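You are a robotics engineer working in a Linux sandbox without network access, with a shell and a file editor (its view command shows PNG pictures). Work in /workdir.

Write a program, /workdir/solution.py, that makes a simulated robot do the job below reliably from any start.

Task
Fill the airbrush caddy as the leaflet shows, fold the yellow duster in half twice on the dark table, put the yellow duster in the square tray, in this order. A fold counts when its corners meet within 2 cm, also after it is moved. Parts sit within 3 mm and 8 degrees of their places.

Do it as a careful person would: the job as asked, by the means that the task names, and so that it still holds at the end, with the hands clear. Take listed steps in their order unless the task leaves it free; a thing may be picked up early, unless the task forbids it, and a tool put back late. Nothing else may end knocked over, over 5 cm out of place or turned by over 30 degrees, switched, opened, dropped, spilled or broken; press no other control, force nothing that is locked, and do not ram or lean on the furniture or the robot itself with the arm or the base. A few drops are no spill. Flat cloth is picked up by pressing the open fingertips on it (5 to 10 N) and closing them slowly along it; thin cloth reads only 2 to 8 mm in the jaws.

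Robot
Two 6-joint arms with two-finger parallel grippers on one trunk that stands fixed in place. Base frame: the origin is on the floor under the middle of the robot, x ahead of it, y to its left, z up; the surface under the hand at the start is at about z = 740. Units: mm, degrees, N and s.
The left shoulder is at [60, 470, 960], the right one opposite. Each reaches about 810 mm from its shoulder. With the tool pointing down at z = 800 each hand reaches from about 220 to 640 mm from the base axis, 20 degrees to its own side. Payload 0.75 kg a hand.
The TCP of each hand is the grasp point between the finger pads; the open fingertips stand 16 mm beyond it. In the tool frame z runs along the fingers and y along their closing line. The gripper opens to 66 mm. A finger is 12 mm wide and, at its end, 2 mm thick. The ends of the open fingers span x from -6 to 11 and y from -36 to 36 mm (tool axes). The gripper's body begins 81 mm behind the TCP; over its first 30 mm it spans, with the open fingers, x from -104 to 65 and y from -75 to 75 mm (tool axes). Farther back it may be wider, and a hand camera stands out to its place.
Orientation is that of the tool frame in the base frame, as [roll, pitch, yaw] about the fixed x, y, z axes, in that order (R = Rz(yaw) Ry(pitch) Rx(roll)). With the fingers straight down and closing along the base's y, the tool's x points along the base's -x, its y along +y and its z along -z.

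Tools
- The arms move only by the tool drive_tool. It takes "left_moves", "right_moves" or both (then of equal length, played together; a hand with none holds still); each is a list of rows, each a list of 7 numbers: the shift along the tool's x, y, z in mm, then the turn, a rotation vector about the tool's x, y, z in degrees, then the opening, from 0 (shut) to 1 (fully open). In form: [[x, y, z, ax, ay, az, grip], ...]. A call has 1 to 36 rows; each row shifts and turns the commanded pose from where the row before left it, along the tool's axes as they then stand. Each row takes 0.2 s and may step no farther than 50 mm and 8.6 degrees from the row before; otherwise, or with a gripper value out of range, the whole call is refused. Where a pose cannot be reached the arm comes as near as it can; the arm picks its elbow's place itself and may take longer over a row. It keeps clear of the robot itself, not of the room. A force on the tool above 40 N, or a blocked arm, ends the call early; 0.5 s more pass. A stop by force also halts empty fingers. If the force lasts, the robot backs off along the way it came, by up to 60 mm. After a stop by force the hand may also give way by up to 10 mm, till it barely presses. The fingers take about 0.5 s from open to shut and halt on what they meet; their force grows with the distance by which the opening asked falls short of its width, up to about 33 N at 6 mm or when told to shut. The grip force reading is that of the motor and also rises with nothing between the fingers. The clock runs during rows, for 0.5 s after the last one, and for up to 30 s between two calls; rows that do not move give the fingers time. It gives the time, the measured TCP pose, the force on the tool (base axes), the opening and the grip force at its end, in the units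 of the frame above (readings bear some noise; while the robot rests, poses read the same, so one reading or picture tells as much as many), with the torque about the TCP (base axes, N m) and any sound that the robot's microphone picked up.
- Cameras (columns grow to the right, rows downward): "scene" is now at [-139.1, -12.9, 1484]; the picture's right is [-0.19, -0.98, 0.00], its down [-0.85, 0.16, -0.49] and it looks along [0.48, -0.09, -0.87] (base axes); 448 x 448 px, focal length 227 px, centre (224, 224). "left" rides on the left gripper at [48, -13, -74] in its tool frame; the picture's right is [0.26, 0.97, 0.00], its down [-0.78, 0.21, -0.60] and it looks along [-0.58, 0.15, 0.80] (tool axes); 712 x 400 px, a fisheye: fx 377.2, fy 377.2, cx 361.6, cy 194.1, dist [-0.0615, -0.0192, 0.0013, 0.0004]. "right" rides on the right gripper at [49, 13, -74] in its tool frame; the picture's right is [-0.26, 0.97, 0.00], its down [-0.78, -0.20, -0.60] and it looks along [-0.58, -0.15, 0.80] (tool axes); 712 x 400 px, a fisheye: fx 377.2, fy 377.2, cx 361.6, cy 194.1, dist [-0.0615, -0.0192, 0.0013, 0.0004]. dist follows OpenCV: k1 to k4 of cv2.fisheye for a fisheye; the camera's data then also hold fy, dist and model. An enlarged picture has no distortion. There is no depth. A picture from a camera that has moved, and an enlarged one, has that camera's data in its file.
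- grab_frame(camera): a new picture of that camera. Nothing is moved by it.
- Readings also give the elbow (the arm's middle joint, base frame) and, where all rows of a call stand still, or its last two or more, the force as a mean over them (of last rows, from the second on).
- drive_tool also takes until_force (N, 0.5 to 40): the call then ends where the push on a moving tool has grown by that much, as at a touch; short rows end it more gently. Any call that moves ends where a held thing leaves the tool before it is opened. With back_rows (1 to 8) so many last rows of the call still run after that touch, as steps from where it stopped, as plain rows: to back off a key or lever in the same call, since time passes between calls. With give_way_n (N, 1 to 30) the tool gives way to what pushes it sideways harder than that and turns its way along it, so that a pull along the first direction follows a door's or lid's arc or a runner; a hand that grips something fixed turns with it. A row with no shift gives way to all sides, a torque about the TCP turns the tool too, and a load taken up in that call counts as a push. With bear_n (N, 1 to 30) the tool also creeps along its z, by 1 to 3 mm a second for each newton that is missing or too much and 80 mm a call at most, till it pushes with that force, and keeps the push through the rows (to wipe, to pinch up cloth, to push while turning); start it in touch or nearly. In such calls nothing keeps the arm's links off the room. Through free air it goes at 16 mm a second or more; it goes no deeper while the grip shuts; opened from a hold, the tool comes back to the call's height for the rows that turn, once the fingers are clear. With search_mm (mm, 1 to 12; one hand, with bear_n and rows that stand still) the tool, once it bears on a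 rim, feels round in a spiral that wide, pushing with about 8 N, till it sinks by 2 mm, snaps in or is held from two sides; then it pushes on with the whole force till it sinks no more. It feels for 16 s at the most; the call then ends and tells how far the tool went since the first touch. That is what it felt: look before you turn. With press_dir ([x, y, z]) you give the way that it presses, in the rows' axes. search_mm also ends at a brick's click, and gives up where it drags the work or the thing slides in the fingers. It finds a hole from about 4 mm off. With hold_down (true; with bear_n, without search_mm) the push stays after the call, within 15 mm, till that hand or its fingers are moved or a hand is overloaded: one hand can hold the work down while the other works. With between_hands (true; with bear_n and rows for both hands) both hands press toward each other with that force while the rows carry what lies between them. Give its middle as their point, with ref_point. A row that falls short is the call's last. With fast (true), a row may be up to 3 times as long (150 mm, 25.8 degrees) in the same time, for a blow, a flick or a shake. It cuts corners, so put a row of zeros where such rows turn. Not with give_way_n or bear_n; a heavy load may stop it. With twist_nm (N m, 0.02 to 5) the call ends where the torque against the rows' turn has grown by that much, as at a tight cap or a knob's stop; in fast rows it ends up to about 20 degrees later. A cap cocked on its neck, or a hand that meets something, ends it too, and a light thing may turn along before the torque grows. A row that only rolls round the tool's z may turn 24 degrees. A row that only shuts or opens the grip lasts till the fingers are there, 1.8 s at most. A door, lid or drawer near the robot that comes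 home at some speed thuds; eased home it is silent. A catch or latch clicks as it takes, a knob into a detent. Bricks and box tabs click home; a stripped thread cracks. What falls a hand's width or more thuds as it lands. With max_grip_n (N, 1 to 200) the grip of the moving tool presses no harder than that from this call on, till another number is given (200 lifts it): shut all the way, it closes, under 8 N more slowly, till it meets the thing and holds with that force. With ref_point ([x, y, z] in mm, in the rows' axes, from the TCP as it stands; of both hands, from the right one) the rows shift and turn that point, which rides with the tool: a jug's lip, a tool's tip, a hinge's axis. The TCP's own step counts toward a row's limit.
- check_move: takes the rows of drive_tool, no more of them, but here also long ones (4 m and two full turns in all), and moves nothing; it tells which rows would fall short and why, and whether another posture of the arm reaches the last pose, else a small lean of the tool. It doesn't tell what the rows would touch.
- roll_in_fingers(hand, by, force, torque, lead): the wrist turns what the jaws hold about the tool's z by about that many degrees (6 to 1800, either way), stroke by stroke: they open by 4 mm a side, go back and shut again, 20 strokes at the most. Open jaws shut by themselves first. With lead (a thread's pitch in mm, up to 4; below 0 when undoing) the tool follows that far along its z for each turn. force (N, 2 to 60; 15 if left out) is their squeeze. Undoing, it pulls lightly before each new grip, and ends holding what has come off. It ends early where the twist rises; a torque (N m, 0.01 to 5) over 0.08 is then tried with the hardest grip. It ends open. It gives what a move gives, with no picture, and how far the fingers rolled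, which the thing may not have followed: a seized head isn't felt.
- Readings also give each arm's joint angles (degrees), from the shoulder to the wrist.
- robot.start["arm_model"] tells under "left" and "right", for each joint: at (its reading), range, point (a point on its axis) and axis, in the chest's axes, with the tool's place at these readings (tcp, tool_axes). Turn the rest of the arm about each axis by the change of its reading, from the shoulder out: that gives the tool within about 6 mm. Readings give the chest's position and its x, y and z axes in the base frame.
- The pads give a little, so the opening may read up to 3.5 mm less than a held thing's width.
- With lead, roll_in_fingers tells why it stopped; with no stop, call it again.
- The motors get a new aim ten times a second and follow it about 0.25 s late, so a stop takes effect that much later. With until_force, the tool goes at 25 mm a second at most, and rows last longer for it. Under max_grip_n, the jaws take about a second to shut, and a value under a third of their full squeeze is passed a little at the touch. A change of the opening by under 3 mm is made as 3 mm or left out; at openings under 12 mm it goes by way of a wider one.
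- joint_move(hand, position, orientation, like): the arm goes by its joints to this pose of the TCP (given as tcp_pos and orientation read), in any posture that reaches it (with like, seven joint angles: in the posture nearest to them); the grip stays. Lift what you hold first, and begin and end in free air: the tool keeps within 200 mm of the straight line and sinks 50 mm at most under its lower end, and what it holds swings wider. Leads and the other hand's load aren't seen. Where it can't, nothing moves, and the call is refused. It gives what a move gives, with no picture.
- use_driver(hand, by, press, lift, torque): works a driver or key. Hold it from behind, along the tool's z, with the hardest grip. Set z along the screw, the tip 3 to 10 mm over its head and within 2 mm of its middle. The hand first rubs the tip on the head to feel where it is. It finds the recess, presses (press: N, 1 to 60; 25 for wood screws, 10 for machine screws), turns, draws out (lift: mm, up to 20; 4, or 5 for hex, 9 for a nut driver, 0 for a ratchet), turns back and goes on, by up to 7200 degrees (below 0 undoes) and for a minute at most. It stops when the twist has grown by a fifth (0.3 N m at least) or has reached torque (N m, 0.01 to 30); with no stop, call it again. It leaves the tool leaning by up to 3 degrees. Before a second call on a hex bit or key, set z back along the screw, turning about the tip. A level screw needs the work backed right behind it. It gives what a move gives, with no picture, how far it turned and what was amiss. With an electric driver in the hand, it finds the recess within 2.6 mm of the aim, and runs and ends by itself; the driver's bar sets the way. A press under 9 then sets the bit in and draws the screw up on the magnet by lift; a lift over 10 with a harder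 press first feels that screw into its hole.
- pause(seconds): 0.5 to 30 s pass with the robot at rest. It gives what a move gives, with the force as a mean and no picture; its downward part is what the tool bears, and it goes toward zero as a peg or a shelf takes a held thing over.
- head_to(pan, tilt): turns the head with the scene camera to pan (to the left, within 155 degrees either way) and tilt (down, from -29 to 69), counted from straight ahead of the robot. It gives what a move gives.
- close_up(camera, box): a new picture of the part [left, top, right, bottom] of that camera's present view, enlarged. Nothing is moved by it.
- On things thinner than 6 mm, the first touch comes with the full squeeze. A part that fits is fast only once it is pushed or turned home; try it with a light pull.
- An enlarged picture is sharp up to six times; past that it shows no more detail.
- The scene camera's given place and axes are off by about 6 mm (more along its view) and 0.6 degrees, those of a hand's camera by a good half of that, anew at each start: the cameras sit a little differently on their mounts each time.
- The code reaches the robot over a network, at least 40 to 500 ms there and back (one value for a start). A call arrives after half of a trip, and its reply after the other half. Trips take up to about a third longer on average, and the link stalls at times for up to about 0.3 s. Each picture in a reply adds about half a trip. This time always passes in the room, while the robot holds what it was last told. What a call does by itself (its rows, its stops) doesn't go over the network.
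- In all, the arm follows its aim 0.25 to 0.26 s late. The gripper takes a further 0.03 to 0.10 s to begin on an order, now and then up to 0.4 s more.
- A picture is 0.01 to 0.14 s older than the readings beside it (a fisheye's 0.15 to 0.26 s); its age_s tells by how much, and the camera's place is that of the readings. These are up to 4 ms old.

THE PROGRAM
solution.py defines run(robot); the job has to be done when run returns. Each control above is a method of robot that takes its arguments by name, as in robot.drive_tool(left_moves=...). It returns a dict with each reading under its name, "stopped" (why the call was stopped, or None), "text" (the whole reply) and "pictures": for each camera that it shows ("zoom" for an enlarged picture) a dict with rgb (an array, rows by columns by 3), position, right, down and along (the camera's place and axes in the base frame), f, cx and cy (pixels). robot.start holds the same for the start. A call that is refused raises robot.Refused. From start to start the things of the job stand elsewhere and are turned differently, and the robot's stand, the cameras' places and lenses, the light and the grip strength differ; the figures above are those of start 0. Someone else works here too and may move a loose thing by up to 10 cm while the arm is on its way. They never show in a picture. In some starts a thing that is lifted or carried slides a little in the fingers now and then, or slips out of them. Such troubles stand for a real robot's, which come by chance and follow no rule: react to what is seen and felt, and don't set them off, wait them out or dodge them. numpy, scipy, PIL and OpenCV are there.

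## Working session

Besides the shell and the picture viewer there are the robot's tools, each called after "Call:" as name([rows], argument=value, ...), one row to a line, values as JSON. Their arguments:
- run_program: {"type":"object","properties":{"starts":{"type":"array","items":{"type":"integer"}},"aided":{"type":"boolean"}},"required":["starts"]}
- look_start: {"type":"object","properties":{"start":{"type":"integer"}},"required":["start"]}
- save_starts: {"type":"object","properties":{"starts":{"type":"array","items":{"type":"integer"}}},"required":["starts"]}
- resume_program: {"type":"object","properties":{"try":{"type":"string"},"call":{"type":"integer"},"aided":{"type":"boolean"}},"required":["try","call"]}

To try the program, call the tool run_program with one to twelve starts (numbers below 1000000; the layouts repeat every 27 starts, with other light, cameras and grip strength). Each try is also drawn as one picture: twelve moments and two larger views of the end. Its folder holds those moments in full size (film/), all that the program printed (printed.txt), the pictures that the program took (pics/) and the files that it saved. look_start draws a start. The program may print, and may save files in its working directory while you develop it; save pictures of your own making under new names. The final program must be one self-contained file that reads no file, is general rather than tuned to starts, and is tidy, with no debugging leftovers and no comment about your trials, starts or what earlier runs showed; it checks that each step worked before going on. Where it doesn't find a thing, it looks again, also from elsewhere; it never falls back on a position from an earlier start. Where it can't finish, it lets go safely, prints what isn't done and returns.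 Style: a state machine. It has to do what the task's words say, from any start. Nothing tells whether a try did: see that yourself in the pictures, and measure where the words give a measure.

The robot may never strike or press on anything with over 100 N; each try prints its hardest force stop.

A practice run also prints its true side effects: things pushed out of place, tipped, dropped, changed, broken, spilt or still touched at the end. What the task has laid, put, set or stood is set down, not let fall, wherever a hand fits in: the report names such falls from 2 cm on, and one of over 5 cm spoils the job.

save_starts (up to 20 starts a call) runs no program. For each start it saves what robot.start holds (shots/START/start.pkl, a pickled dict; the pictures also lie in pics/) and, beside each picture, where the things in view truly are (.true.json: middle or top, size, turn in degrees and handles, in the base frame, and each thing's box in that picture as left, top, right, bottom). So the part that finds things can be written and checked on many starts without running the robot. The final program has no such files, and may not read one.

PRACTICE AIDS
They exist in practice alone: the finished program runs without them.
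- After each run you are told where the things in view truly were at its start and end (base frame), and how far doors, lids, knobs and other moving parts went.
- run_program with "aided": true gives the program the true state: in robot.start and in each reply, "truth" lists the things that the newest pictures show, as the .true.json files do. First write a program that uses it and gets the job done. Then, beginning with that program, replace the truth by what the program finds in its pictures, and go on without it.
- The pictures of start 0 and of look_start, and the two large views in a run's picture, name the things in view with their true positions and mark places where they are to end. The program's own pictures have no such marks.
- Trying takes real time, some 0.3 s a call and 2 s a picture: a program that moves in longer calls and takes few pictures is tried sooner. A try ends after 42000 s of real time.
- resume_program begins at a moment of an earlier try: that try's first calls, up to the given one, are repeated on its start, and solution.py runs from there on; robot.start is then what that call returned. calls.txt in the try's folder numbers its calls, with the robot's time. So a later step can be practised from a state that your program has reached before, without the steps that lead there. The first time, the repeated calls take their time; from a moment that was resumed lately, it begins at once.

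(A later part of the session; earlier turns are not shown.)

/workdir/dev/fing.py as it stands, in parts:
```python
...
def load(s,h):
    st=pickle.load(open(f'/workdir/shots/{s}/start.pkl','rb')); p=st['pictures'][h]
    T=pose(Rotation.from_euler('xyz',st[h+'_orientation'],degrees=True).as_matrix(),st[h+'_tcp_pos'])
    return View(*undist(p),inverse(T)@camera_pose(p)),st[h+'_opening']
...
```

```bash
cd /workdir; cat src/40_arm.py
```

```text
# -------------------------------------------------------------------- arms

class Trouble(Exception):
    """A step did not work as planned."""


class Link:
    """The robot's controls and its newest readings."""

    def __init__(self, robot):
        self.robot, self.readings = robot, robot.start

    def call(self, control, **arguments):
        try:
            reply = getattr(self.robot, control)(**arguments)
        except self.robot.Refused as refusal:
            raise Trouble(f'{control} was refused: {refusal}') from refusal
        if 'left_tcp_pos' in reply:
            self.readings = reply
        return reply


def hinge(axis, degrees):
    """Rotations about one base axis, for any array of angles."""
    cross = np.cross(np.eye(3), axis)
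    radians = np.asarray(degrees)[..., None, None] * RAD
    return np.eye(3) + np.sin(radians) * cross + (1 - np.cos(radians)) * cross @ cross


class Chain:
    """An arm's kinematics as its motors read them. Works on stacks of poses and of joint angles."""
    UPPER_ARM, FOREARM, HAND = np.array([59.55, 0, 300]), 300.0, 199.74

    def __init__(self, side):
        self.side, self.shoulder = side, np.array([60, 470 * side, 960.0])

    def forward(self, q):
        q = np.moveaxis(q, -1, 0)
        upper = hinge(Z, -self.side * q[0]) @ hinge(Y, q[1])
        fore = upper @ hinge(Y, q[2])
        tool = fore @ hinge(Z, -self.side * q[3]) @ hinge(Y, q[4]) @ hinge(Z, -self.side * q[5])
        T = np.tile(np.eye(4), q.shape[1:] + (1, 1))
        T[..., :3, :3] = tool
        T[..., :3, 3] = self.shoulder + upper @ self.UPPER_ARM + fore[..., 2] * self.FOREARM + tool[..., 2] * self.HAND
        return T

    def joints(self, T):
        """Joint angles with the elbow up; the elbow is straight where the pose is out of reach."""
        x, y, z = np.moveaxis(T[..., :3, 3] - T[..., :3, 2] * self.HAND - self.shoulder, -1, 0)
        upper, crook = norm(self.UPPER_ARM), np.arctan2(self.UPPER_ARM[0], self.UPPER_ARM[2])
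        cosine = (x * x + y * y + z * z - upper ** 2 - self.FOREARM ** 2) / (2 * upper * self.FOREARM)
        bend = np.arccos(np.clip(cosine, -1, 1))
        lift = np.arctan2(np.hypot(x, y), z) - np.arctan2(self.FOREARM * np.sin(bend), upper + self.FOREARM * np.cos(bend))
        swivel = np.arctan2(y, x)
        wrist = hinge(Y, -(lift + bend) / RAD) @ hinge(Z, -swivel / RAD) @ T[..., :3, :3]
        return np.stack([-self.side * swivel, lift - crook, bend + crook,
                         -self.side * np.arctan2(wrist[..., 1, 2], wrist[..., 0, 2]),
                         np.arccos(np.clip(wrist[..., 2, 2], -1, 1)),
                         -self.side * np.arctan2(wrist[..., 2, 1], -wrist[..., 2, 0])], -1) / RAD


class Calibration:
    """A Kalman filter for how the true hand and its camera lie off the readings."""
    OFFSET, SAG, BASE, MOUNT, LOCAL = slice(0, 6), slice(6, 12), slice(12, 18), slice(18, 24), slice(24, 30)
    LOCAL_DOUBT = spread(1.5, 0.3)

    def __init__(self, chain, mount):
        self.chain, self.mount, self.state = chain, mount, np.zeros(30)
        self.doubt = block_diag(np.eye(6) * 2.0 ** 2, np.eye(6) * 0.6 ** 2, spread([7, 7, 3], [0.25, 0.25, 0.7]),
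                                spread([2.2, 2.2, 5.5], 0.35, mount[:3, :3]), self.LOCAL_DOUBT)

    def bend(self, q, state):
        """What the true joint angles have over the read ones: offsets, and sag under the arm's weight."""
        _, upper, elbow, roll, pitch, _ = np.moveaxis(q * RAD, -1, 0)
        fore = upper + elbow
        loads = [0 * fore, 0.6 * (np.sin(upper + 0.2) + np.sin(fore)), np.sin(fore),
                 np.sin(fore) * np.sin(roll) * np.sin(pitch),
                 np.cos(fore) * np.sin(pitch) + np.sin(fore) * np.cos(roll) * np.cos(pitch), 0 * fore]
        return state[self.OFFSET] + state[self.SAG] * np.stack(loads, -1)

    def base(self, state):
        shoulder = pose(position=self.chain.shoulder)
        return twisted(shoulder, state[self.BASE]) @ inverse(shoulder)

    def tool(self, q, state=None):
        state = self.state if state is None else state
        return twisted(self.base(state) @ self.chain.forward(q + self.bend(q, state)), state[self.LOCAL])

    def joints(self, T):
        true = self.chain.joints(inverse(self.base(self.state)) @ twisted(T, -self.state[self.LOCAL]))
        return true - self.bend(true - self.bend(true, self.state), self.state)

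    def camera(self, q, state=None):
        state = self.state if state is None else state
        return self.tool(q, state) @ twisted(self.mount, state[self.MOUNT])

    def sensitivity(self, apparent):
        """How the state changes `apparent(state)`, a pose."""
        now = apparent(self.state)
        return np.array([twist_between(now, apparent(self.state + 0.01 * e)) / 0.01 for e in np.eye(30)]).T

    def learn(self, H, doubt, twist, information):
        """Take in that a thing, expected with covariance `doubt`, was seen off by `twist`."""
        weight = np.linalg.inv(doubt)
        gain = self.doubt @ H.T @ weight
        self.state = self.state - gain @ twist
        self.doubt = self.doubt - gain @ (doubt - np.linalg.inv(weight + information)) @ gain.T

    def wander(self, travel):
        """The error that the joint model leaves changes as the arm moves."""
        keep = np.ones(30)
        keep[self.LOCAL] = np.exp(-travel / 400 - 0.002)
        self.state, self.doubt = self.state * keep, self.doubt * np.outer(keep, keep)
        self.doubt[self.LOCAL, self.LOCAL] += self.LOCAL_DOUBT * (1 - keep[-1] ** 2)


def eased(count):
    t = np.arange(1, count + 1) / count
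    return t * t * (3 - 2 * t)


def row_count(A, B, pace):
    """How many rows an eased move takes at a share of the top speed."""
    twist = twist_between(A, B)
    return int(np.ceil(1 + 1.5 * max(norm(twist[:3]) / 45, norm(twist[3:]) / 8) / pace))


def straight(A, B, pace=0.6, count=None):
    twist = twist_between(A, B)
    return np.array([twisted(A, twist * t) for t in eased(count or row_count(A, B, pace))])


class Arm:
    """One arm. Poses are true tool poses in the world; routes are lists of read joint angles."""
    LOWEST = np.array([-150, -90, 19, -160, 8, -172])
    HIGHEST = np.array([150, 68.5, 165, 160, 122, 172])
    STIFFNESS = np.array([1.4, 1.4, 1.4, 1.4, 1.4, 1.4])     # N m per degree
    WIDEST, LEAST_STEP = 66.0, 0.025

    def __init__(self, link, name):
        self.link, self.name, self.side = link, name, 1 if name == 'left' else -1
        self.chain = Chain(self.side)
        self.lens = link.robot.start['pictures'][name]
        self.calibration = Calibration(self.chain, inverse(self.read_pose()) @ camera_pose(self.lens))
        self.calibrated, self.last_look = False, self.q
        # Friction: what each joint reads over its command after moving down (row 0) or up (row 1).
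        self.lag = np.array([[0.3, 1.8, 1.1, 0.25, 0.15, 0.35], [-0.3, 0.2, 0.1, -0.25, -0.15, -0.35]])
        self.aim, self.aim_known = self.chain.forward(self.q - self.lag.mean(0)), False
        self.grip, self.held, self.parked = 1.0, None, False
        self.tones = np.float32([5.25, -0.04, 0])

    def read(self, key):
        return self.link.readings[f'{self.name}_{key}']

    def read_pose(self):
        return pose(Rotation.from_euler('xyz', self.read('orientation'), degrees=True).as_matrix(), self.read('tcp_pos'))

    @property
    def q(self):
        coarse = np.delete(np.array(self.read('joint angles'), float), 2)
        fine = self.chain.joints(self.read_pose())
        return fine if abs(fine - coarse).max() < 2 else coarse

    @property
    def T(self):
        return self.calibration.tool(self.q)

    def uncertainty(self, T):
        """The standard deviation of the tool's place at a pose, in mm."""
        q = self.calibration.joints(T)
        H = self.calibration.sensitivity(lambda state: self.calibration.tool(q, state))[:3]
        return np.sqrt(np.linalg.eigvalsh(H @ self.calibration.doubt @ H.T)[-1])

    @property
    def opening(self):
        return self.read('opening')

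    def margin(self, q):
        """Degrees to the nearest limit of each joint."""
        return np.minimum(q - self.LOWEST, self.HIGHEST - q)

    def route(self, poses):
        q = self.calibration.joints(poses)
        if self.margin(q).min() < -1.4 or abs(np.diff(np.vstack([self.q, q]), axis=0)).max() > 60:
            raise Trouble('a pose is out of reach')
        return q

    def aims(self, route):
        """Commanded poses that lead the joints along a route in spite of their friction."""
        lag, before, out = self.q - self.chain.joints(self.aim), self.q, []
        for q in route:
            moving = abs(q - before) > self.LEAST_STEP
            lag = np.where(moving, self.lag[(q > before) * 1, np.arange(6)], lag)
            before = np.where(moving, q, before)
            out.append(self.chain.forward(before - lag))
        return out

    def learn_lag(self, before, route):
        """Update the friction estimate from where a free move ended."""
        lag = self.q - self.chain.joints(self.aim)
        steps = np.diff(np.vstack([before, route]), axis=0)
        for joint, asked in enumerate(steps.T):
            tail = np.cumsum(asked[::-1])
            if abs(tail).max() > self.LEAST_STEP:
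                up = int(tail[np.argmax(abs(tail) > self.LEAST_STEP)] > 0)
                change = lag[joint] - self.lag[up, joint]
                self.lag[up, joint] += 0.6 * change
                self.lag[1 - up, joint] += 0.3 * change * (len(route) > 8)
        middle, half = self.lag.mean(0), np.maximum((self.lag[0] - self.lag[1]) / 2, 0.02)
        self.lag = middle + np.outer((1, -1), half)

    def follow(self, route, opening=None, free=True, **options):
        return drive({self: route}, opening, free, **options)

    def move(self, T, opening=None, pace=0.6, free=True, **options):
        """Go straight to a pose."""
        return self.follow(self.route(straight(self.T, T, pace)), opening, free, **options)

    def miss(self, T, point):
        """How far a point of the tool is from where the pose T would put it."""
        return carry(T, point) - carry(self.T, point)

    def settle(self, T, point=(0, 0, 10), within=0.6, tries=3):
        """Correct the pose until a point of the tool is in its place."""
        if norm(twist_between(self.T, T)[3:]) > 1.5:
            self.move(T, pace=0.3)
        settle({self: carry(T, point)}, point, within, tries)

    def nudge(self, point, goal):
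        """A short route that takes a point of the tool to a goal; the wrist, which sticks, is left alone."""
        q, now = self.q, carry(self.T, point)
        J = np.array([carry(self.calibration.tool(q + step), point) - now for step in np.eye(6)[:3]]).T
        step = np.r_[np.linalg.solve(J.T @ J + 0.3 * np.eye(3), J.T @ (goal - now)), 0, 0, 0]
        return q + step * np.array([[0.5], [1]])

    def jump(self, q):
        """Go by joint_move, which also tells the commanded pose anew."""
        aim = self.chain.forward(q - self.lag.mean(0))
        reply = self.link.call('joint_move', hand=self.name, position=aim[:3, 3].tolist(),
                               orientation=Rotation.from_matrix(aim[:3, :3]).as_euler('xyz', degrees=True).tolist(),
                               like=np.insert(q, 2, 0).tolist())
        self.aim, self.aim_known = aim, not reply['stopped']

    def bear(self, force, direction=-Z, rows=3, **options):
        """Stand still and push along a direction with a force."""
        return self.follow([self.q] * rows, free=False, expect_stop=True, bear_n=force,
                           press_dir=(direction @ self.T[:3, :3]).tolist(), **options)

    def spring(self, force, T):
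        """How far the soft joints must be asked beyond a pose to push with a force on what the tool touches there."""
        q = self.calibration.joints(T)
        reach = np.array([self.calibration.tool(q + step)[:3, 3] - T[:3, 3] for step in np.eye(6)]) / RAD / 1000
        return reach @ force / self.STIFFNESS

    def check_hold(self, width):
        if self.opening < width - 6:
            name, self.held = self.held.name, None
            raise Trouble(f'the {name} has slipped from the fingers')

    def set_opening(self, opening, **options):
        self.follow([self.q], opening, False, **options)

    def look(self, points):
        """An enlarged picture of the hand camera that holds the points."""
        self.calibration.wander(abs(self.q - self.last_look) @ (8, 8, 6, 4, 4, 2))
        self.last_look = self.q
        T, lens = self.calibration.camera(self.q), self.lens
        local = carry(inverse(T), points)
        off_axis = np.minimum(np.arctan2(norm(local[:, :2]), local[:, 2]), 1.0)
        radius = off_axis * (1 + np.polyval([*lens['dist'][::-1], 0], off_axis ** 2))
        uv = unit(local[:, :2]) * radius[:, None] * lens['f'] + (lens['cx'], lens['cy'])
        size = np.array(lens['rgb'].shape[1::-1])
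        half = np.minimum(np.clip(np.ptp(uv, axis=0).max() / 2 + 6, 65, 260), size / 2)
        centre = np.clip((uv.min(0) + uv.max(0)) / 2, half, size - half)
        box = np.r_[centre - half, centre + half].astype(int).tolist()
        picture = self.link.call('close_up', camera=self.name, box=box)['pictures']['zoom']
        view = View(picture['rgb'], picture['f'], (picture['cx'], picture['cy']), T,
                    Thing('fingers', Fingers(self.opening), self.T))
        balance(view, self.tones)
        return view

    def observe(self, view, thing, others=(), least=0.5):
        """Find a thing near its expected pose, and learn about the arm from it. Gives the thing as seen, or None."""
        calibration, q = self.calibration, self.q
        seen_from_camera = inverse(view.T) @ thing.T
        H = calibration.sensitivity(lambda state: calibration.camera(q, state) @ seen_from_camera)
        doubt = H @ calibration.doubt @ H.T + thing.doubt
        found = search(thing, view, doubt, others)
        if found.found < least or found.count < 20:
            return None
        if surprise(thing.T, found.T, doubt) < 45:
            calibration.learn(H, doubt, twist_between(thing.T, found.T), found.information / 4)
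        correction = calibration.camera(q) @ inverse(view.T)
        view.T, view.hand = calibration.camera(q), view.hand.at(self.T)
        seen = thing.at(correction @ found.T)
        seen.doubt = np.linalg.inv(np.linalg.inv(thing.doubt) + found.information / 20) + spread(0.7, 0.7)
        return seen

    def find_fingertips(self):
        """Learn where the hand camera sits from the fingertips in its picture."""
        calibration, tips = self.calibration, Thing('fingertips', Fingertips(self.opening), np.eye(4))
        view = self.look(carry(self.T, [(x, y, 16) for x in (-25, 20) for y in (-55, 55)]))
        view.T, view.hand = twisted(calibration.mount, calibration.state[calibration.MOUNT]), None
        H = calibration.sensitivity(lambda state: twisted(calibration.mount, state[calibration.MOUNT]) @ inverse(view.T))
        doubt = H @ calibration.doubt @ H.T + spread(0.15, 0.2)
        found = search(tips, view, doubt)
        if found.found > 0.6:
            calibration.learn(H, doubt, twist_between(tips.T, found.T), found.information / 4)
        return found.found > 0.6


def drive(routes, opening=None, free=True, expect_stop=False, tremble=0, **options):
    """Play routes of equal length for one or both arms. `opening` is one width or one for each row."""
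    arms = list(routes)
    link, before = arms[0].link, [arm.q for arm in arms]
    aims = [arm.aims(routes[arm]) for arm in arms]
    rows = [[] for _ in arms]
    for index, goals in enumerate(zip(*aims)):
        twists = [twist_between(arm.aim, goal) for arm, goal in zip(arms, goals)]
        pieces = int(max(max(norm(twist[:3]) / 49, norm(twist[3:]) / 8.5) for twist in twists)) + 1
        for arm, twist, moves in zip(arms, twists, rows):
            if opening is not None:
                arm.grip = float(np.clip(np.broadcast_to(opening, len(aims[0]))[index] / arm.WIDEST, 0, 1))
            for _ in range(pieces):
                moves.append([*(twist[:3] @ arm.aim[:3, :3] / pieces), *(twist[3:] @ arm.aim[:3, :3] / pieces), arm.grip])
                arm.aim = twisted(arm.aim, twist / pieces)
    for arm, moves in zip(arms, rows):
        moves.append([0, 0, 0, 0, 0, 0, arm.grip])
        arm.parked = False
        for index, row in enumerate(moves[:len(moves) // 2 * 2]):
            row[0] += tremble * (-1) ** index
    calls = np.array_split(np.array(rows), (len(rows[0]) + 35) // 36, axis=1)
    for call in calls:
        try:
            reply = link.call('drive_tool', **options, **{f'{arm.name}_moves': moves.tolist() for arm, moves in zip(arms, call)})
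            short = max(map(float, re.findall(r'short by ([\d.]+) mm', reply['text'])), default=0)
            stopped = reply['stopped'] or (short > 4 and 'a pose was not reached')
        except Trouble as refusal:
            stopped = str(refusal)
        if stopped or 'bear_n' in options:
            for arm in arms:
                arm.aim, arm.aim_known = arm.chain.forward(arm.q - arm.lag.mean(0)), False
        if stopped:
            if expect_stop:
                return stopped
            raise Trouble(f'the move was stopped: {stopped}')
    if free:
        for arm, q in zip(arms, before):
            arm.learn_lag(q, routes[arm])
    return None


def settle(goals, point, within, tries, weights=(1, 1, 0.5)):
    """Correct one or both arms until a point of each tool is at its goal."""
    for _ in range(tries):
        routes = {arm: arm.nudge(point, goal) for arm, goal in goals.items()
                  if norm((goal - carry(arm.T, point)) * weights) >= within}
        if routes:
            drive(routes)
```

```bash
cd /workdir; for s in 687 714 957; do echo == $s; tail -42 runs/021_start$s/notes.txt | grep -v -E "settle" | cut -c1-230 ; done
```

```text
== 687
[131 305s] tray match 1.0 [ 426. -304.  740.]
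[131 305s]   search tray [-1.72  4.5   0.14 -0.09  0.03 -0.29] 0.94 124
[131 305s] STATE flat
[131 305s] TRUTH flat [[555, -160, 741], [559, 101, 741], [296, 108, 741], [292, -153, 741]] 1.0 742.0 pairs 263.09 263.09 all 372.7
[134 320s] edge left [1.34 3.41 0.  ]
[135 320s] edge right [-1.71 -0.3   0.  ]
[136 323s] through [16.  2.  4.  2.] [ 1.76 -2.19  1.18 36.3 ] [-0.11 -1.06  0.07 35.  ]
[139 326s] TRUTH 1 before [[555, -160, 741], [559, 101, 741], [296, 108, 741], [292, -153, 741]] 1.0 742.0 pairs 263.09 263.09 all 372.7
[140 328s] press [-0.51 -1.1  -1.66  1.7  -3.   11.  ] [ 0.78  1.59 -0.23  3.5   4.6  13.9 ]
[141 332s] closed [-4.61 -3.36 -0.72  2.6  -4.6   7.2   2.4  17.6 ] [-3.34  4.53  0.85  2.2   4.9   7.    2.6  16.1 ]
[142 334s] through [16.  2.  4.  2.] [-1.5   1.53 -4.72  2.3 ] [-0.14  1.35 -2.71  2.5 ]
[144 334s] TRUTH 1 held [[547, -159, 741], [550, 102, 741], [317, 105, 756], [315, -146, 759]] 0.97 771.0 pairs 233.06 233.5 all 350.46
[146 352s] through [16.  0. 16. 24.] [ 0.11  2.08 -1.08  2.3 ] [ -2.65   1.87 -11.42   2.4 ]
[147 352s] TRUTH 1 turned [[539, -24, 752], [280, -26, 761], [288, -23, 996], [544, -26, 987]] 0.1 1007.0 pairs 235.06 235.16 all 350.05
[148 359s] through [ 16. -24.   4.   0.] [ 0.46  5.47 -8.36  2.3 ] [-2.14  1.26 -3.99  2.4 ]
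[149 359s] TRUTH 1 half down [[544, -30, 741], [284, -40, 741], [288, -175, 846], [546, -179, 850]] 0.59 862.0 pairs 184.62 171.07 all 315.98
[150 359s] corner left [290.17 -43.58 741.  ] [-2.96  0.96  0.  ]
[151 359s] corner right [549.25 -35.16 741.  ] [-1.63  9.37  0.  ]
[152 364s] through [-20.  12.  -4.   0.] [ 5.2  -0.63  1.88  2.3 ] [-0.52  1.64  0.14  2.4 ]
[153 364s] corner left [289.66 -44.07 741.  ] [-0.51 -0.49  0.  ]
[154 364s] corner right [549.63 -34.79 741.  ] [0.37 0.37 0.  ]
[155 369s] through [-16.   8.  -4.   0.] [ 2.14  5.19 -6.15  2.3 ] [-2.69  2.33 -1.17  2.4 ]
[158 372s] TRUTH 1 at 66 [[544, -31, 741], [284, -39, 741], [289, -124, 810], [549, -114, 811]] 0.53 823.0 pairs 108.69 109.59 all 284.17
[159 376s] through [-16.   4.  -8.  -4.] [ 2.75 -1.68 -0.79  2.3 ] [-1.88  0.48 -2.6   2.4 ]
[160 376s] TRUTH 1 at 40 [[544, -31, 741], [284, -40, 741], [289, -99, 784], [548, -88, 783]] 0.51 795.0 pairs 70.92 73.18 all 271.6
[161 376s] corner left [288.68 -44.14 741.  ] [-0.98 -0.07  0.  ]
[162 376s] corner right [548.97 -34.39 741.  ] [-0.65  0.4   0.  ]
[163 381s] through [-16.   0. -16.  -4.] [ 2.92 -2.78  2.08  2.3 ] [-2.69  0.22 -1.87  2.4 ]
[167 384s] TRUTH 1 laid [[545, -30, 741], [284, -40, 741], [287, -71, 755], [547, -63, 758]] 0.5 768.0 pairs 37.18 34.15 all 264.55
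[169 389s] through [-16.   0. -16.  -4.] [-0.81  0.44 -1.46 44.  ] [ 1.19  0.88 -0.09 44.3 ]
[171 389s] TRUTH 1 opened [[544, -30, 741], [285, -40, 741], [289, -54, 756], [542, -49, 756]] 0.51 756.0 pairs 24.29 20.9 all 259.19
[172 393s] through [-16.   0. -12.  -8.] [-6.96 -1.8  -2.43  0.  ] [ 4.62 -4.5  -0.42  0.  ]
[173 395s] through [-16.   0. -12.  -8.] [-4.39 -1.47 -1.98  0.  ] [ 5.88 -4.22  1.79  0.  ]
[175 400s] pressed [-1.53  1.24 -5.06 -0.3  -3.1  11.3 ] [ 1.57 -2.47 -3.9   1.    1.7  12.1 ]
[177 400s] TRUTH 1 stroked [[545, -29, 741], [285, -39, 740], [289, -39, 741], [542, -32, 745]] 0.51 755.0 pairs 5.83 4.12 all 260.19
[178 403s] through [-16.   0. -12.  -8.] [ 0.24  0.46 -0.45  0.  ] [ 1.16  0.37 -0.6   0.  ]
[180 403s] TRUTH 1 smoothed [[545, -29, 741], [285, -38, 741], [288, -43, 754], [542, -39, 753]] 0.51 755.0 pairs 15.91 14.25 all 260.16
[181 407s] through [-16.   0.  -4.   0.] [ 0.38 -2.55  4.98  0.  ] [ 0.61 -2.72  0.73  0.  ]
[181 407s] TROUBLE the duster is not in the fingers
[182 407s] TRUTH 1 trouble [[545, -29, 741], [285, -38, 741], [288, -43, 754], [542, -39, 753]] 0.51 755.0 pairs 15.91 14.25 all 260.16
[196 431s] TRUTH again [[545, -29, 741], [285, -38, 741], [288, -43, 754], [542, -39, 753]] 0.51 755.0 pairs 15.91 14.25 all 260.16
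[196 431s] cloth [ 287.55 -171.22  554.46 -163.2   547.44  -35.76  289.55  -43.79] 32228.5 True
== 714
[125 239s] tray match 1.0 [ 438. -296.  740.]
[125 239s]   search tray [-1.22 -0.51  0.04 -0.05  0.06  0.3 ] 0.93 124
[125 239s] STATE flat
[125 239s] TRUTH flat [[555, -160, 741], [559, 101, 741], [296, 108, 741], [292, -153, 741]] 1.0 742.0 pairs 263.09 263.09 all 372.7
[128 251s] edge left [2.42 3.4  0.  ]
[129 251s] edge right [-1.61  2.65  0.  ]
[130 254s] through [16.  2.  4.  2.] [ 1.3  -1.19  2.07 36.  ] [-0.51 -2.52 -1.03 35.  ]
[133 256s] TRUTH 1 before [[555, -160, 741], [559, 101, 741], [296, 108, 741], [292, -153, 741]] 1.0 742.0 pairs 263.09 263.09 all 372.7
[134 258s] press [-1.22  0.34 -2.01  1.4  -0.8  11.6 ] [-1.13  0.18 -0.64  2.3   1.2  14.9 ]
[135 261s] closed [-3.   -1.89 -1.13  0.6  -2.5   5.5   2.2  33.4 ] [-4.14  1.51  0.4   1.5   2.    8.4   2.6  12.2 ]
[136 263s] through [16.  2.  4.  2.] [-1.21  1.74 -3.05  2.2 ] [-1.43 -0.16 -3.37  2.5 ]
[138 263s] TRUTH 1 held [[545, -160, 741], [550, 100, 741], [319, 106, 758], [313, -149, 758]] 0.95 770.0 pairs 232.88 231.7 all 349.46
[140 280s] through [16.  0. 16. 24.] [-0.44 -0.55 -2.88  2.  ] [-1.43  0.7  -2.62  2.5 ]
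[141 280s] TRUTH 1 turned [[539, -9, 760], [280, 6, 757], [278, -8, 993], [531, -12, 996]] 0.1 1006.0 pairs 236.15 236.42 all 349.87
[142 286s] through [ 16. -20.   4.   0.] [ -0.29   3.65 -13.7    2.  ] [-2.31  1.4  -8.17  2.6 ]
[143 286s] TRUTH 1 half down [[538, -26, 741], [278, -21, 741], [276, -160, 841], [532, -164, 846]] 0.59 859.0 pairs 173.51 171.25 all 310.81
[144 286s] corner left [295.26 -23.23 741.  ] [2.63 1.37 0.  ]
[145 286s] corner right [552.74 -26.23 741.  ] [ 1.37 -1.63  0.  ]
[146 290s] through [-16.   8.  -4.   0.] [ 1.52 -0.26  2.71  2.  ] [-1.88  1.74  2.9   2.6 ]
[147 290s] corner left [294.31 -23.28 741.  ] [-0.96 -0.04  0.  ]
[148 290s] corner right [553.11 -23.86 741.  ] [0.37 2.37 0.  ]
[149 293s] through [-16.   4.  -4.   0.] [ 3.4   0.95 -3.51  2.  ] [-0.41  0.2  -1.49  2.6 ]
[152 296s] TRUTH 1 at 66 [[538, -25, 741], [278, -22, 741], [278, -104, 810], [537, -107, 810]] 0.54 822.0 pairs 107.17 107.17 all 281.19
[153 299s] through [-16.   0.  -8.  -4.] [ 1.96 -0.2   1.87  2.  ] [-0.69  0.64 -0.12  2.6 ]
[154 299s] TRUTH 1 at 40 [[538, -25, 741], [278, -22, 741], [279, -79, 787], [537, -82, 785]] 0.51 798.0 pairs 72.01 73.25 all 269.48
[155 299s] corner left [293.93 -23.9  741.  ] [-0.37 -0.62  0.  ]
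[156 299s] corner right [553.49 -23.49 741.  ] [0.38 0.37 0.  ]
[157 303s] through [-16.   0. -16.  -4.] [ 1.75 -0.37  0.32  2.  ] [-1.95  0.97 -3.12  2.6 ]
[161 306s] TRUTH 1 laid [[539, -24, 741], [278, -22, 741], [278, -53, 756], [537, -57, 756]] 0.49 768.0 pairs 36.3 34.44 all 263.03
[163 310s] through [-16.   0. -16.  -4.] [ 1.18  1.82 -0.41 43.8 ] [-0.68 -0.08 -5.14 44.2 ]
[165 310s] TRUTH 1 opened [[538, -24, 741], [277, -22, 741], [276, -36, 755], [529, -34, 756]] 0.52 756.0 pairs 20.15 19.82 all 262.65
[166 312s] through [-16.   0. -12.  -8.] [-2.88 -0.06  0.54  0.  ] [ 4.59 -4.19  0.19  0.  ]
[167 314s] through [-16.   0. -12.  -8.] [-2.76 -1.84  2.97  0.  ] [ 4.61 -2.09  2.91  0.  ]
[170 319s] pressed [-1.16 -0.94 -5.51 -1.6   1.8  14.  ] [-0.23 -2.66 -4.11  3.8   4.3  11.2 ]
[172 319s] TRUTH 1 stroked [[537, -24, 741], [277, -21, 740], [276, -24, 741], [528, -22, 750]] 0.53 755.0 pairs 12.88 3.32 all 261.0
[173 322s] through [-16.   0. -12.  -8.] [0.2  0.39 0.21 0.  ] [-1.26 -2.33 -3.66  0.  ]
[175 322s] TRUTH 1 smoothed [[536, -25, 741], [277, -20, 741], [275, -27, 753], [527, -30, 755]] 0.52 755.0 pairs 17.38 14.04 all 261.28
[176 325s] through [-16.   0.  -4.   0.] [ 0.56 -2.37  4.18  0.  ] [-0.34 -2.19 -0.31  0.  ]
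[176 325s] TROUBLE the duster is not in the fingers
[177 325s] TRUTH 1 trouble [[536, -25, 741], [277, -20, 741], [275, -27, 753], [527, -30, 755]] 0.52 755.0 pairs 17.38 14.04 all 261.28
[191 346s] TRUTH again [[536, -25, 741], [277, -20, 741], [275, -27, 753], [527, -30, 755]] 0.52 755.0 pairs 17.38 14.04 all 261.28
[191 346s] cloth [ 284.55 -152.21  554.46 -150.2   549.45  -27.79  291.55  -24.77] 32477.5 True
== 957
[91 174s] tray match 1.0 [ 422. -304.  740.]
[91 174s]   search tray [ 1.34  2.67  0.13 -0.09  0.04 -0.16] 0.94 128
[91 174s] STATE flat
[91 174s] TRUTH flat [[555, -160, 741], [559, 101, 741], [296, 108, 741], [292, -153, 741]] 1.0 742.0 pairs 263.09 263.09 all 372.7
[94 186s] edge left [4.37 2.37 0.  ]
[95 186s] edge right [0.29 0.66 0.  ]
[96 189s] through [16.  2.  4.  2.] [-0.04  0.63 -0.77 34.8 ] [ 1.63  2.2   0.03 35.  ]
[99 191s] TRUTH 1 before [[555, -160, 741], [559, 101, 741], [296, 108, 741], [292, -153, 741]] 1.0 742.0 pairs 263.09 263.09 all 372.7
[100 193s] press [-0.02  0.48 -1.7   0.6   1.4  12.9 ] [-0.88 -0.58 -0.37  0.7   2.2  16.6 ]
[101 196s] closed [-2.83 -1.26 -0.57  2.1  -4.2   4.5   3.6   5.9 ] [-3.18  2.86  0.54  1.8   4.6   6.7   3.6   7.2 ]
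[102 198s] through [16.  2.  4.  2.] [-1.7   2.28 -3.9   2.7 ] [ 0.47 -0.19 -1.5   2.7 ]
[104 198s] TRUTH 1 held [[546, -161, 741], [553, 100, 741], [319, 107, 757], [316, -147, 760]] 0.95 772.0 pairs 231.21 234.65 all 351.58
[106 215s] through [16.  0. 16. 24.] [ 0.25  0.59 -2.13  2.7 ] [-0.89 -0.44 -8.71  2.9 ]
[107 215s] TRUTH 1 turned [[542, -31, 752], [283, -12, 759], [289, -23, 994], [542, -26, 989]] 0.1 1005.0 pairs 237.05 235.33 all 350.2
[108 222s] through [ 16. -24.   4.   0.] [-0.07  1.54 -7.53  2.7 ] [-1.01  1.61 -2.01  2.7 ]
[109 222s] TRUTH 1 half down [[549, -41, 741], [289, -40, 741], [289, -178, 847], [544, -177, 852]] 0.57 864.0 pairs 175.62 174.01 all 312.42
[110 222s] corner left [295.16 -45.7  741.  ] [ 2.04 -1.04  0.  ]
[111 222s] corner right [554.25 -48.28 741.  ] [ 3.37 -3.63  0.  ]
[112 225s] through [-24.  12.  -4.   0.] [ 1.95  4.03 -9.36  2.7 ] [-1.04  1.3  -1.29  2.7 ]
[113 225s] corner left [294.79 -46.33 741.  ] [-0.37 -0.63  0.  ]
[114 225s] corner right [554.63 -47.91 741.  ] [0.37 0.37 0.  ]
[115 230s] through [-16.   8.  -4.   0.] [ 1.91  2.06 -1.89  2.7 ] [-0.64  0.13 -0.92  2.7 ]
[118 232s] TRUTH 1 at 66 [[550, -41, 741], [289, -41, 741], [291, -125, 813], [548, -125, 810]] 0.54 823.0 pairs 108.72 110.65 all 281.64
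[119 236s] through [-16.   4.  -8.   0.] [ 2.07 -0.9  -1.48  2.7 ] [-0.42  1.55 -0.52  2.7 ]
[120 236s] TRUTH 1 at 40 [[550, -41, 741], [289, -41, 741], [291, -99, 784], [548, -98, 785]] 0.51 797.0 pairs 72.03 72.23 all 268.88
[121 236s] corner left [294.42 -46.95 741.  ] [-0.37 -0.62  0.  ]
[122 236s] corner right [555.   -46.54 741.  ] [0.38 1.37 0.  ]
[123 239s] through [-16.   0. -12.  -4.] [ 0.92 -2.41  0.18  2.7 ] [-1.33  0.19  0.43  2.7 ]
[126 240s] TRUTH 1 laid [[550, -40, 741], [289, -41, 741], [291, -72, 754], [548, -72, 755]] 0.51 766.0 pairs 34.99 33.67 all 261.29
[128 244s] through [-16.   0. -12.  -4.] [-0.98  2.86 -2.92 44.3 ] [ 1.88  2.49  1.65 44.5 ]
[130 244s] TRUTH 1 opened [[550, -40, 741], [290, -41, 741], [293, -50, 754], [547, -56, 756]] 0.53 756.0 pairs 22.14 16.09 all 260.0
[131 247s] through [-16.   0. -12.  -8.] [-1.87 -0.52  2.07  0.  ] [ 0.03 -3.59 -2.37  0.  ]
[132 249s] through [-16.   0. -12.  -8.] [-0.95 -2.16  4.13  0.  ] [2.93 0.35 0.18 0.  ]
[135 254s] pressed [-2.3  -1.31 -5.2  -0.4   0.   10.6 ] [ 1.53 -1.9  -4.22 -1.3  -0.9  11.5 ]
[137 254s] TRUTH 1 stroked [[549, -41, 741], [290, -41, 740], [293, -40, 741], [547, -42, 746]] 0.53 755.0 pairs 5.48 3.32 all 259.0
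[138 256s] through [-16.   0. -12.  -8.] [-1.16  1.73 -2.52  0.  ] [-2.19 -2.21 -5.47  0.  ]
[140 256s] TRUTH 1 smoothed [[549, -41, 741], [290, -39, 741], [292, -43, 753], [547, -48, 753]] 0.51 755.0 pairs 14.04 12.81 all 259.01
[141 260s] through [-16.   0.  -4.   0.] [-0.1  -3.71  3.71  0.  ] [ 0.32 -0.95  0.31  0.  ]
[141 260s] TROUBLE the duster is not in the fingers
[142 260s] TRUTH 1 trouble [[549, -41, 741], [290, -39, 741], [292, -43, 753], [547, -48, 753]] 0.51 755.0 pairs 14.04 12.81 all 259.01
[156 281s] TRUTH again [[549, -41, 741], [290, -39, 741], [292, -43, 753], [547, -48, 753]] 0.51 755.0 pairs 14.04 12.81 all 259.01
[156 281s] cloth [ 285.55 -174.21  553.45 -176.22  551.45  -49.79  294.56  -45.77] 32693.0 True
```

```bash
cd /workdir; cat > dev/an11.py <<'E'
import sys, glob, pickle, re, numpy as np
def recs(f):
    out = []
    with open(f, 'rb') as h:
        while True:
            try: out.append(pickle.load(h))
            except EOFError: return out
for run in sys.argv[1].split(','):
  for d in sorted(glob.glob(f'../runs/{run}_*'), key=lambda s: int(s.split('start')[-1])):
    try: R = recs(d + '/et.pkl')
    except Exception: continue
    before = None
    for r in R:
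        if r['tag'] == '2 before': before = r
        if r['tag'] == '2 held' and r['c'] is not None and before is not None:
            P = r['P']; c = r['c']; b = before['c']
            T = r['T']; lean = [np.degrees(np.arcsin(t[1, 2])) for t in T]; tilt = [np.degrees(np.arcsin(t[0, 2])) for t in before['T']]
            print(d.split('/')[-1], {k: (P[k][2] if isinstance(P.get(k), tuple) and len(P[k]) > 2 else P.get(k)) for k in sys.argv[2].split(',')}, 'lean', np.round(lean), 'tilt', np.round(tilt, 1), 'jaws', r['jaws'], 'c1-c2 before', np.round(b[1] - b[2]), 'held c1', np.round(c[1] - r['tips'][0]), 'c2', np.round(c[2] - r['tips'][0]), 'z1', c[1][2], 'slid', round(c[0][0] - b[0][0]))
E
cd dev; python an11.py 016,017,018,019,020,021 tilt,opening,inset 2>&1 | cut -c1-260; grep -c STOPPED ../runs/020_*/notes.txt ../runs/019_*/notes.txt | tr '\n' ' '
```

```text
019_start390 {'tilt': 4, 'opening': 40, 'inset': 17} lean [-31.  36.] tilt [4.8 1.3] jaws [3.8, 1.8] c1-c2 before [  4. -37.   0.] held c1 [  2. -77.   3.] c2 [-27. -52.  17.] z1 759.0 slid -4
019_start417 {'tilt': 4, 'opening': 46, 'inset': 17} lean [-19.  36.] tilt [5.  0.9] jaws [2.5, 3.1] c1-c2 before [ -2.  18. -13.] held c1 [-3. 10.  3.] c2 [-3. -1. 27.] z1 756.0 slid -3
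019_start444 {'tilt': 4, 'opening': 46, 'inset': 17} lean [-36.  32.] tilt [2.4 4.2] jaws [3.4, 2.4] c1-c2 before [ -2. -23.  -2.] held c1 [  8. -77.  12.] c2 [-10. -53.  28.] z1 768.0 slid -5
019_start525 {'tilt': 4, 'opening': 40, 'inset': 17} lean [-19.  37.] tilt [4.6 2. ] jaws [2.5, 2.3] c1-c2 before [ -3.  26. -14.] held c1 [-1.  7. -0.] c2 [-3. -4. 25.] z1 756.0 slid -6
019_start552 {'tilt': 4, 'opening': 40, 'inset': 17} lean [-49.  21.] tilt [-6.8  7.9] jaws [0.0, 1.4] c1-c2 before [117. -83.  -3.] held c1 [ 64. -55. -44.] c2 [-34.  -0. -25.] z1 744.0 slid -9
019_start606 {'tilt': 4, 'opening': 46, 'inset': 17} lean [-34.  36.] tilt [3.5 2.7] jaws [8.4, 2.4] c1-c2 before [ -6. -30.  -2.] held c1 [  5. -76.  12.] c2 [-22. -49.   3.] z1 766.0 slid -4
019_start660 {'tilt': 4, 'opening': 40, 'inset': 17} lean [-31.  36.] tilt [4.8 1.3] jaws [2.6, 2.1] c1-c2 before [  2. -28.  -1.] held c1 [ 11. -76.   2.] c2 [-24. -55.  11.] z1 759.0 slid -12
020_start183 {'tilt': 4, 'opening': 34, 'inset': 18} lean [-31.  32.] tilt [4.8 2.3] jaws [2.2, 2.6] c1-c2 before [ 8. -1. -7.] held c1 [ -8.  -6. -10.] c2 [-1. 16.  2.] z1 748.0 slid -6
020_start291 {'tilt': 4, 'opening': 34, 'inset': 18} lean [-23.  40.] tilt [2.5 4.8] jaws [4.3, 2.7] c1-c2 before [-2. -9. -8.] held c1 [ 2. 13. -1.] c2 [-1. 20. 15.] z1 755.0 slid -9
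020_start318 {'tilt': 4, 'opening': 40, 'inset': 18} lean [-23.  40.] tilt [ 8.  -4.7] jaws [2.2, 2.8] c1-c2 before [ 13.   9. -18.] held c1 [-10. -51.  27.] c2 [-20. -51.  49.] z1 779.0 slid 22
021_start768 {'tilt': 9, 'opening': 44, 'inset': 16} lean [-23.  32.] tilt [7.7 8.1] jaws [1.9, 2.6] c1-c2 before [  1.   8. -12.] held c1 [-10.   1. -16.] c2 [-4. -1.  2.] z1 741.0 slid 11
021_start768 {'tilt': 9, 'opening': 44, 'inset': 16} lean [-28.  36.] tilt [8.  7.3] jaws [2.2, 1.9] c1-c2 before [  3.  -2. -10.] held c1 [-24.  13. -11.] c2 [-5.  8.  8.] z1 746.0 slid 3
021_start768 {'tilt': 9, 'opening': 44, 'inset': 16} lean [-28.  35.] tilt [7.2 7.9] jaws [2.6, 1.9] c1-c2 before [ -2.  13. -11.] held c1 [-6. 14. 10.] c2 [-6. -4. 10.] z1 765.0 slid 9
021_start876 {'tilt': 12, 'opening': 38, 'inset': 22} lean [-27.  32.] tilt [ 9.5 10.7] jaws [1.7, 1.7] c1-c2 before [ -1.   5. -11.] held c1 [-13.  11. -18.] c2 [-2. 15.  1.] z1 741.0 slid 6
021_start876 {'tilt': 12, 'opening': 38, 'inset': 22} lean [-32.  31.] tilt [ 8.9 11.5] jaws [1.9, 1.7] c1-c2 before [ 2. -3. -8.] held c1 [-11.  18. -18.] c2 [-4. 19. 11.] z1 741.0 slid 14
021_start876 {'tilt': 12, 'opening': 38, 'inset': 22} lean [-28.  36.] tilt [ 9.5 10.8] jaws [1.9, 1.9] c1-c2 before [ 7.  1. -7.] held c1 [-11.  19. -14.] c2 [-4. 18. 11.] z1 741.0 slid 2
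021_start984 {'tilt': 7, 'opening': 38, 'inset': 16} lean [-23.  32.] tilt [6.4 5.4] jaws [2.7, 2.3] c1-c2 before [  0.   7. -12.] held c1 [-11.  -1.  -5.] c2 [-2.  5.  8.] z1 752.0 slid -3
021_start984 {'tilt': 7, 'opening': 38, 'inset': 16} lean [-27.  32.] tilt [7.5 4. ] jaws [2.7, 2.7] c1-c2 before [  0.   2. -11.] held c1 [-1. 12.  4.] c2 [-3. 16.  2.] z1 763.0 slid -3
021_start984 {'tilt': 7, 'opening': 38, 'inset': 16} lean [-27.  35.] tilt [6.2 5.8] jaws [3.9, 4.3] c1-c2 before [ 0. -2. -4.] held c1 [-2. 12.  1.] c2 [-3. 16.  3.] z1 761.0 slid -6
../runs/020_start102/notes.txt:1 ../runs/020_start129/notes.txt:1 ../runs/020_start156/notes.txt:0 ../runs/020_start183/notes.txt:0 ../runs/020_start210/notes.txt:0 ../runs/020_start237/notes.txt:0 ../runs/020_start264/notes.txt:0 ../runs/020_start291/notes.txt:0 ../runs/020_start318/notes.txt:0 ../runs/020_start345/notes.txt:0 ../runs/020_start48/notes.txt:0 ../runs/020_start75/notes.txt:0 ../runs/019_start363/notes.txt:0 ../runs/019_start390/notes.txt:1 ../runs/019_start417/notes.txt:0 ../runs/019_start444/notes.txt:0 ../runs/019_start471/notes.txt:0 ../runs/019_start498/notes.txt:0 ../runs/019_start525/notes.txt:0 ../runs/019_start552/notes.txt:0 ../runs/019_start579/notes.txt:0 ../runs/019_start606/notes.txt:1 ../runs/019_start633/notes.txt:0 ../runs/019_start660/notes.txt:2 
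```

```bash
cd /workdir; cat dev/hooks.py; cat src/80_job.py; tail -5 runs/021_start957/calls.txt | cut -c1-200; ls runs/021_start957/jobs; grep WALL runs/021_start957/notes.txt
```

```text
# ======================================================== dev hooks
import pickle, time, os
np.set_printoptions(linewidth=200, suppress=True, precision=2)
_LOG = []
_state = {'n': 0, 'calls': 0, 'pics': 0, 't': 0}
def note(*a):
    with open('notes.txt', 'a') as f:
        print(f"[{_state['calls']} {_state['t']:.0f}s]", *[np.round(x, 2) if isinstance(x, (np.ndarray, float, list)) else x for x in a], file=f)
def _overlay(view, thing, T, others, tag):
    im = (255 * (view.rgb[:, :, ::-1] / 255) ** .75).astype('u1').copy()
    for TT, col in ((thing.T, (255, 255, 0)), (T, (255, 0, 255))):
        p, _ = view.outline(thing.at(TT), others)
        for u, v in view.project(carry(TT, p))[::1 if TT is T else 3] - .5: cv2.circle(im, (int(u * 16), int(v * 16)), 18, col, -1, cv2.LINE_AA, 4)
    _state['n'] += 1; os.makedirs('ov', exist_ok=True); name = f"{_state['calls']:03d}_{_state['n']:03d}"
    cv2.putText(im, name + ' ' + tag, (5, 22), 0, .7, (0, 255, 0), 2); cv2.imwrite(f'ov/{name}.jpg', im)
_search = search
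def search(thing, view, doubt, others=()):
    f = _search(thing, view, doubt, others)
    note('  search', thing.name, twist_between(thing.T, f.T), round(f.found, 2), f.count)
    _overlay(view, thing, f.T, others, f'{thing.name} {f.found:.2f}')
    return f
_call = Link.call
def _logged(self, control, **k):
    r = _call(self, control, **k); _state['calls'] += 1; _state['t'] = r.get('time_s', _state['t'])
    if r.get('stopped'): note('STOPPED', r['stopped'])
    if control == 'drive_tool': [note('TEXT', l[:200]) for l in r['text'].split('\n') if any(w in l for w in ('reach', 'heard', 'sound'))]
    with open('calls.pkl', 'ab') as f: pickle.dump((control, k, dict(r)), f)
    return r
Link.call = _logged
def truth_things(reply):
    t = reply.get('truth') or []
    return {x['name']: x for x in (t['things'] if isinstance(t, dict) else t)}

_find = Finder.find
def _find_logged(self, names):
    t0 = time.process_time(); found = _find(self, names); v = self.view
    _state['n'] += 1; name = f"{_state['calls']:03d}_{_state['n']:03d}"; os.makedirs('ov', exist_ok=True)
    pickle.dump(dict(rgb=v.rgb, f=v.f, centre=v.centre, T=v.T, balance=v.balance, hand=v.hand and (v.hand.shape.half * 2 - 1, v.hand.T), caddy=self.world.caddy.T,
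                     parts={n: p.T for n, p in self.world.parts.items()}, names=names), open(f'ov/{name}.pkl', 'wb'))
    im = (255 * (v.rgb[:, :, ::-1] / 255) ** .75).astype('u1').copy()
    for t in found.values():
        for u, w in v.project(carry(t.T, v.outline(t)[0])) - .5: cv2.circle(im, (int(u * 16), int(w * 16)), 14, (255, 0, 255), -1, cv2.LINE_AA, 4)
        rival = max([m for m, o in self.all if o.name == t.name and (norm(o.middle - t.middle) > 8 or angle(o.T[:3, 2], t.T[:3, 2]) > 30)] + [0])
        if len(names) < 3 or not t.plain or t.merit < .9 or rival > t.merit - .1:
            note('  found', t.name, t.middle, t.T[:3, 2], round(t.merit, 2), np.array(t.why), 'rival', round(rival, 2))
    cv2.putText(im, name + ' find', (5, 22), 0, .7, (0, 255, 0), 2); cv2.imwrite(f'ov/{name}.jpg', im)
    note('FIND', len(found), 'of', len(names), str([n for n in names if n not in found]), round(time.process_time() - t0), 's')
    return found
Finder.find = _find_logged
def _freeze(o):
    for k in ('AIRBRUSH', 'CADDY', 'BOARD', 'TRAY'):
        if o is globals()[k]: return ('@', k)
    for k in KIT:
        if o is KIT[k][0]: return ('@kit', k)
    if isinstance(o, (Link, Planner)): return ('@' + type(o).__name__,)
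    if globals().get(type(o).__name__) is type(o) and hasattr(o, '__dict__') and not isinstance(o, dict): return ('@obj', type(o).__name__, _freeze(o.__dict__))
    if type(o) is dict: return {k: _freeze(v) for k, v in o.items()}
    if type(o) is list: return [_freeze(v) for v in o]
    return o
def _thaw(o, link):
    if type(o) is tuple and o and isinstance(o[0], str) and o[0][0] == '@':
        if o[0] == '@': return globals()[o[1]]
        if o[0] == '@kit': return KIT[o[1]][0]
        if o[0] == '@Link': return link
        if o[0] == '@Planner': return None
        x = object.__new__(globals()[o[1]]); x.__dict__.update(_thaw(o[2], link)); return x
    if type(o) is dict: return {k: _thaw(v, link) for k, v in o.items()}
    if type(o) is list: return [_thaw(v, link) for v in o]
    return o
def save_job(job, tag):
    os.makedirs('jobs', exist_ok=True); pickle.dump((_freeze(job), dict(_state)), open(f"jobs/{_state['calls']}.pkl", 'wb')); note('STATE', tag)
def load_job(robot, path):
    frozen, state = pickle.load(open(path, 'rb')); link = Link(robot); job = _thaw(frozen, link); _state.update(state)
    job.world.__dict__.pop('floors', 0); job.world.set_caddy(job.world.caddy.T); job.planner = Planner(job.world, job.arms); return job


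# ----------------------------------------------------------------- the job

class Job:
    """The state machine. Each state is a method that gives the next state."""
    PARTS = ['airbrush', *KIT]
    WORK_AREA = [np.array([500, y, BOARD_Z]) for y in (130, -250, 480)]

    def __init__(self, robot):
        self.link = Link(robot)
        self.head, self.arms = Head(self.link), [Arm(self.link, name) for name in ('left', 'right')]
        self.world = self.planner = self.view = None
        self.placed, self.failures, self.undone = [], Counter(), []

    def run(self, state):
        while state is not None:
            save_job(self, state.__name__)  # dev
            try:
                state = state()
            except Trouble as trouble:
                note('TROUBLE', state.__name__, trouble)  # dev
                state = self.after(trouble, state)
        if self.undone:
            print('Not done:', '; '.join(self.undone))

    @property
    def waiting(self):
        """The parts that still have to go in, in the leaflet's order."""
        return [name for name in self.PARTS if name not in self.placed and self.failures[name] < 7]

    def after(self, trouble, state):
        """Count a failure and choose the state that recovers from it."""
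        if state == self.fill and self.waiting:
            self.failures[self.waiting[0]] += 1
            return self.free_hands
        self.failures[state.__name__] += 1
        if self.failures[state.__name__] < 4:
            return self.free_hands
        self.undone.append(str(trouble))
        return None

    def alone(self, arm):
        """Get one arm ready to work, with the other out of its way."""
        for other in self.arms:
            if other is not arm:
                park(self.world, other)
        if not arm.calibrated:
            calibrate(self.world, arm)
            if arm.side < 0 and self.world.duster is not None:
                calibrate_over_duster(self.world, arm, 2)
        return arm

    def look_over(self, target):
        """A view of the scene camera with both hands out of it."""
        for arm in self.arms:
            park(self.world, arm)
        view = self.head.survey(target)
        balance(view, self.head.tones)
        return view

    def locate_caddy(self):
        for target in self.WORK_AREA:
            view = self.look_over(target)
            try:
                if self.world is not None and self.head.confirms(view, self.world):
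                    return view
                caddy = self.head.level(view, find_caddy(view))
            except Trouble:
                continue
            if self.world is None:
                self.world = World(caddy)
                self.planner = Planner(self.world, self.arms)
            self.world.set_caddy(caddy)
            for name in self.placed:
                self.world.parts[name] = self.world.parts[name].at(self.world.place(name))
            reference = board_tones(view, self.world)
            self.head.tones = view.balance = self.head.tones if reference is None else reference
            return view
        raise Trouble('the caddy is not found')

    def survey(self):
        """Find the caddy, the duster and every part that is not yet in its place."""
        view = self.locate_caddy()
        world = self.world
        try:
            world.duster = Cloth(view)
        except Trouble:
            world.duster = None
        loose = [name for name in self.PARTS if name not in self.placed]
        world.parts = {name: world.parts[name] for name in self.placed}
        for name in loose:
            part = Thing(name, shape_of(name), world.place(name))
            if self.failures[name] and merit_of(view, part, world.others() + [world.caddy]) > 0.85:
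                world.parts[name] = part
        world.parts.update(Finder(view, world).find([name for name in loose if name not in world.parts]))
        return self.fill if all(name in world.parts for name in self.waiting) else self.seek

    def seek(self):
        """Look for missing parts to both sides, then from above with a hand camera."""
        world = self.world
        spots = carry(world.caddy.T, [(x, y, 0) for y in (0, 190, -190, -380) for x in (-190, -20)])
        for index, target in enumerate(self.WORK_AREA[1:] + list(spots)):
            missing = [name for name in self.waiting if name not in world.parts]
            if not missing:
                break
            if index < 2:
                view = self.look_over(target)
            else:
                arm = self.alone(self.arms[int(target[1] < -100)])
                hover(world, arm, target, 300)
                view = arm.look(frame_at(target, 130))
            world.parts.update(Finder(view, world).find(missing))
        return self.fill

    def fill(self):
        """Take the next part one move nearer to its place."""
        if not self.waiting:
            return self.finish
        name, world = self.waiting[0], self.world
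        if name not in world.parts:
            raise Trouble(f'the {name} is not found')
        if not world.parts[name].plain:
            examine(world, self.alone(self.arms[int(world.parts[name].middle[1] < -120)]), name)
        move = self.planner.next_move(world.parts[name], self.failures[name])
        note('PLAN', name, move.arm.name, move.final, move.cost, move.width, move.pick[:3, 2], move.goal[:3, 3], move.arm.calibration.joints(move.pick), move.arm.calibration.joints(move.place))  # dev
        self.alone(move.arm)
        Handler(world, move).run()
        self.failures[name] += 0.5
        off, turned = world.error(world.parts[name])
        note('RESULT', name, round(off, 1), round(turned, 1))  # dev
        if off < 2.7 and turned < 6:
            world.parts[name] = world.parts[name].at(world.place(name))
            self.placed.append(name)
        return self.fill

    def free_hands(self):
        """Put down what a hand still holds and draw it back."""
        for arm in self.arms:
            if arm.held is not None and arm.opening > 5:
                Handler(self.world, self.planner.aside(arm)).put()
            arm.held = None
            if not arm.parked and self.world is not None:
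                withdraw(self.world, arm)
        return self.survey

    def finish(self):
        for arm in self.arms:
            park(self.world, arm)
        self.undone += [f'the {name} is not in the caddy' for name in self.PARTS if name not in self.placed]
        return None


def run(robot):
    job = Job(robot)
    job.run(job.survey)
153 281.4 s close_up
154 281.6 s close_up
155 281.7 s close_up
156 281.9 s close_up
157 282.4 s close_up
38.pkl
57.pkl
9.pkl
91.pkl
[0 0s] WALL start 22:52:40
[82 167s] WALL cloth 23:04:20
```

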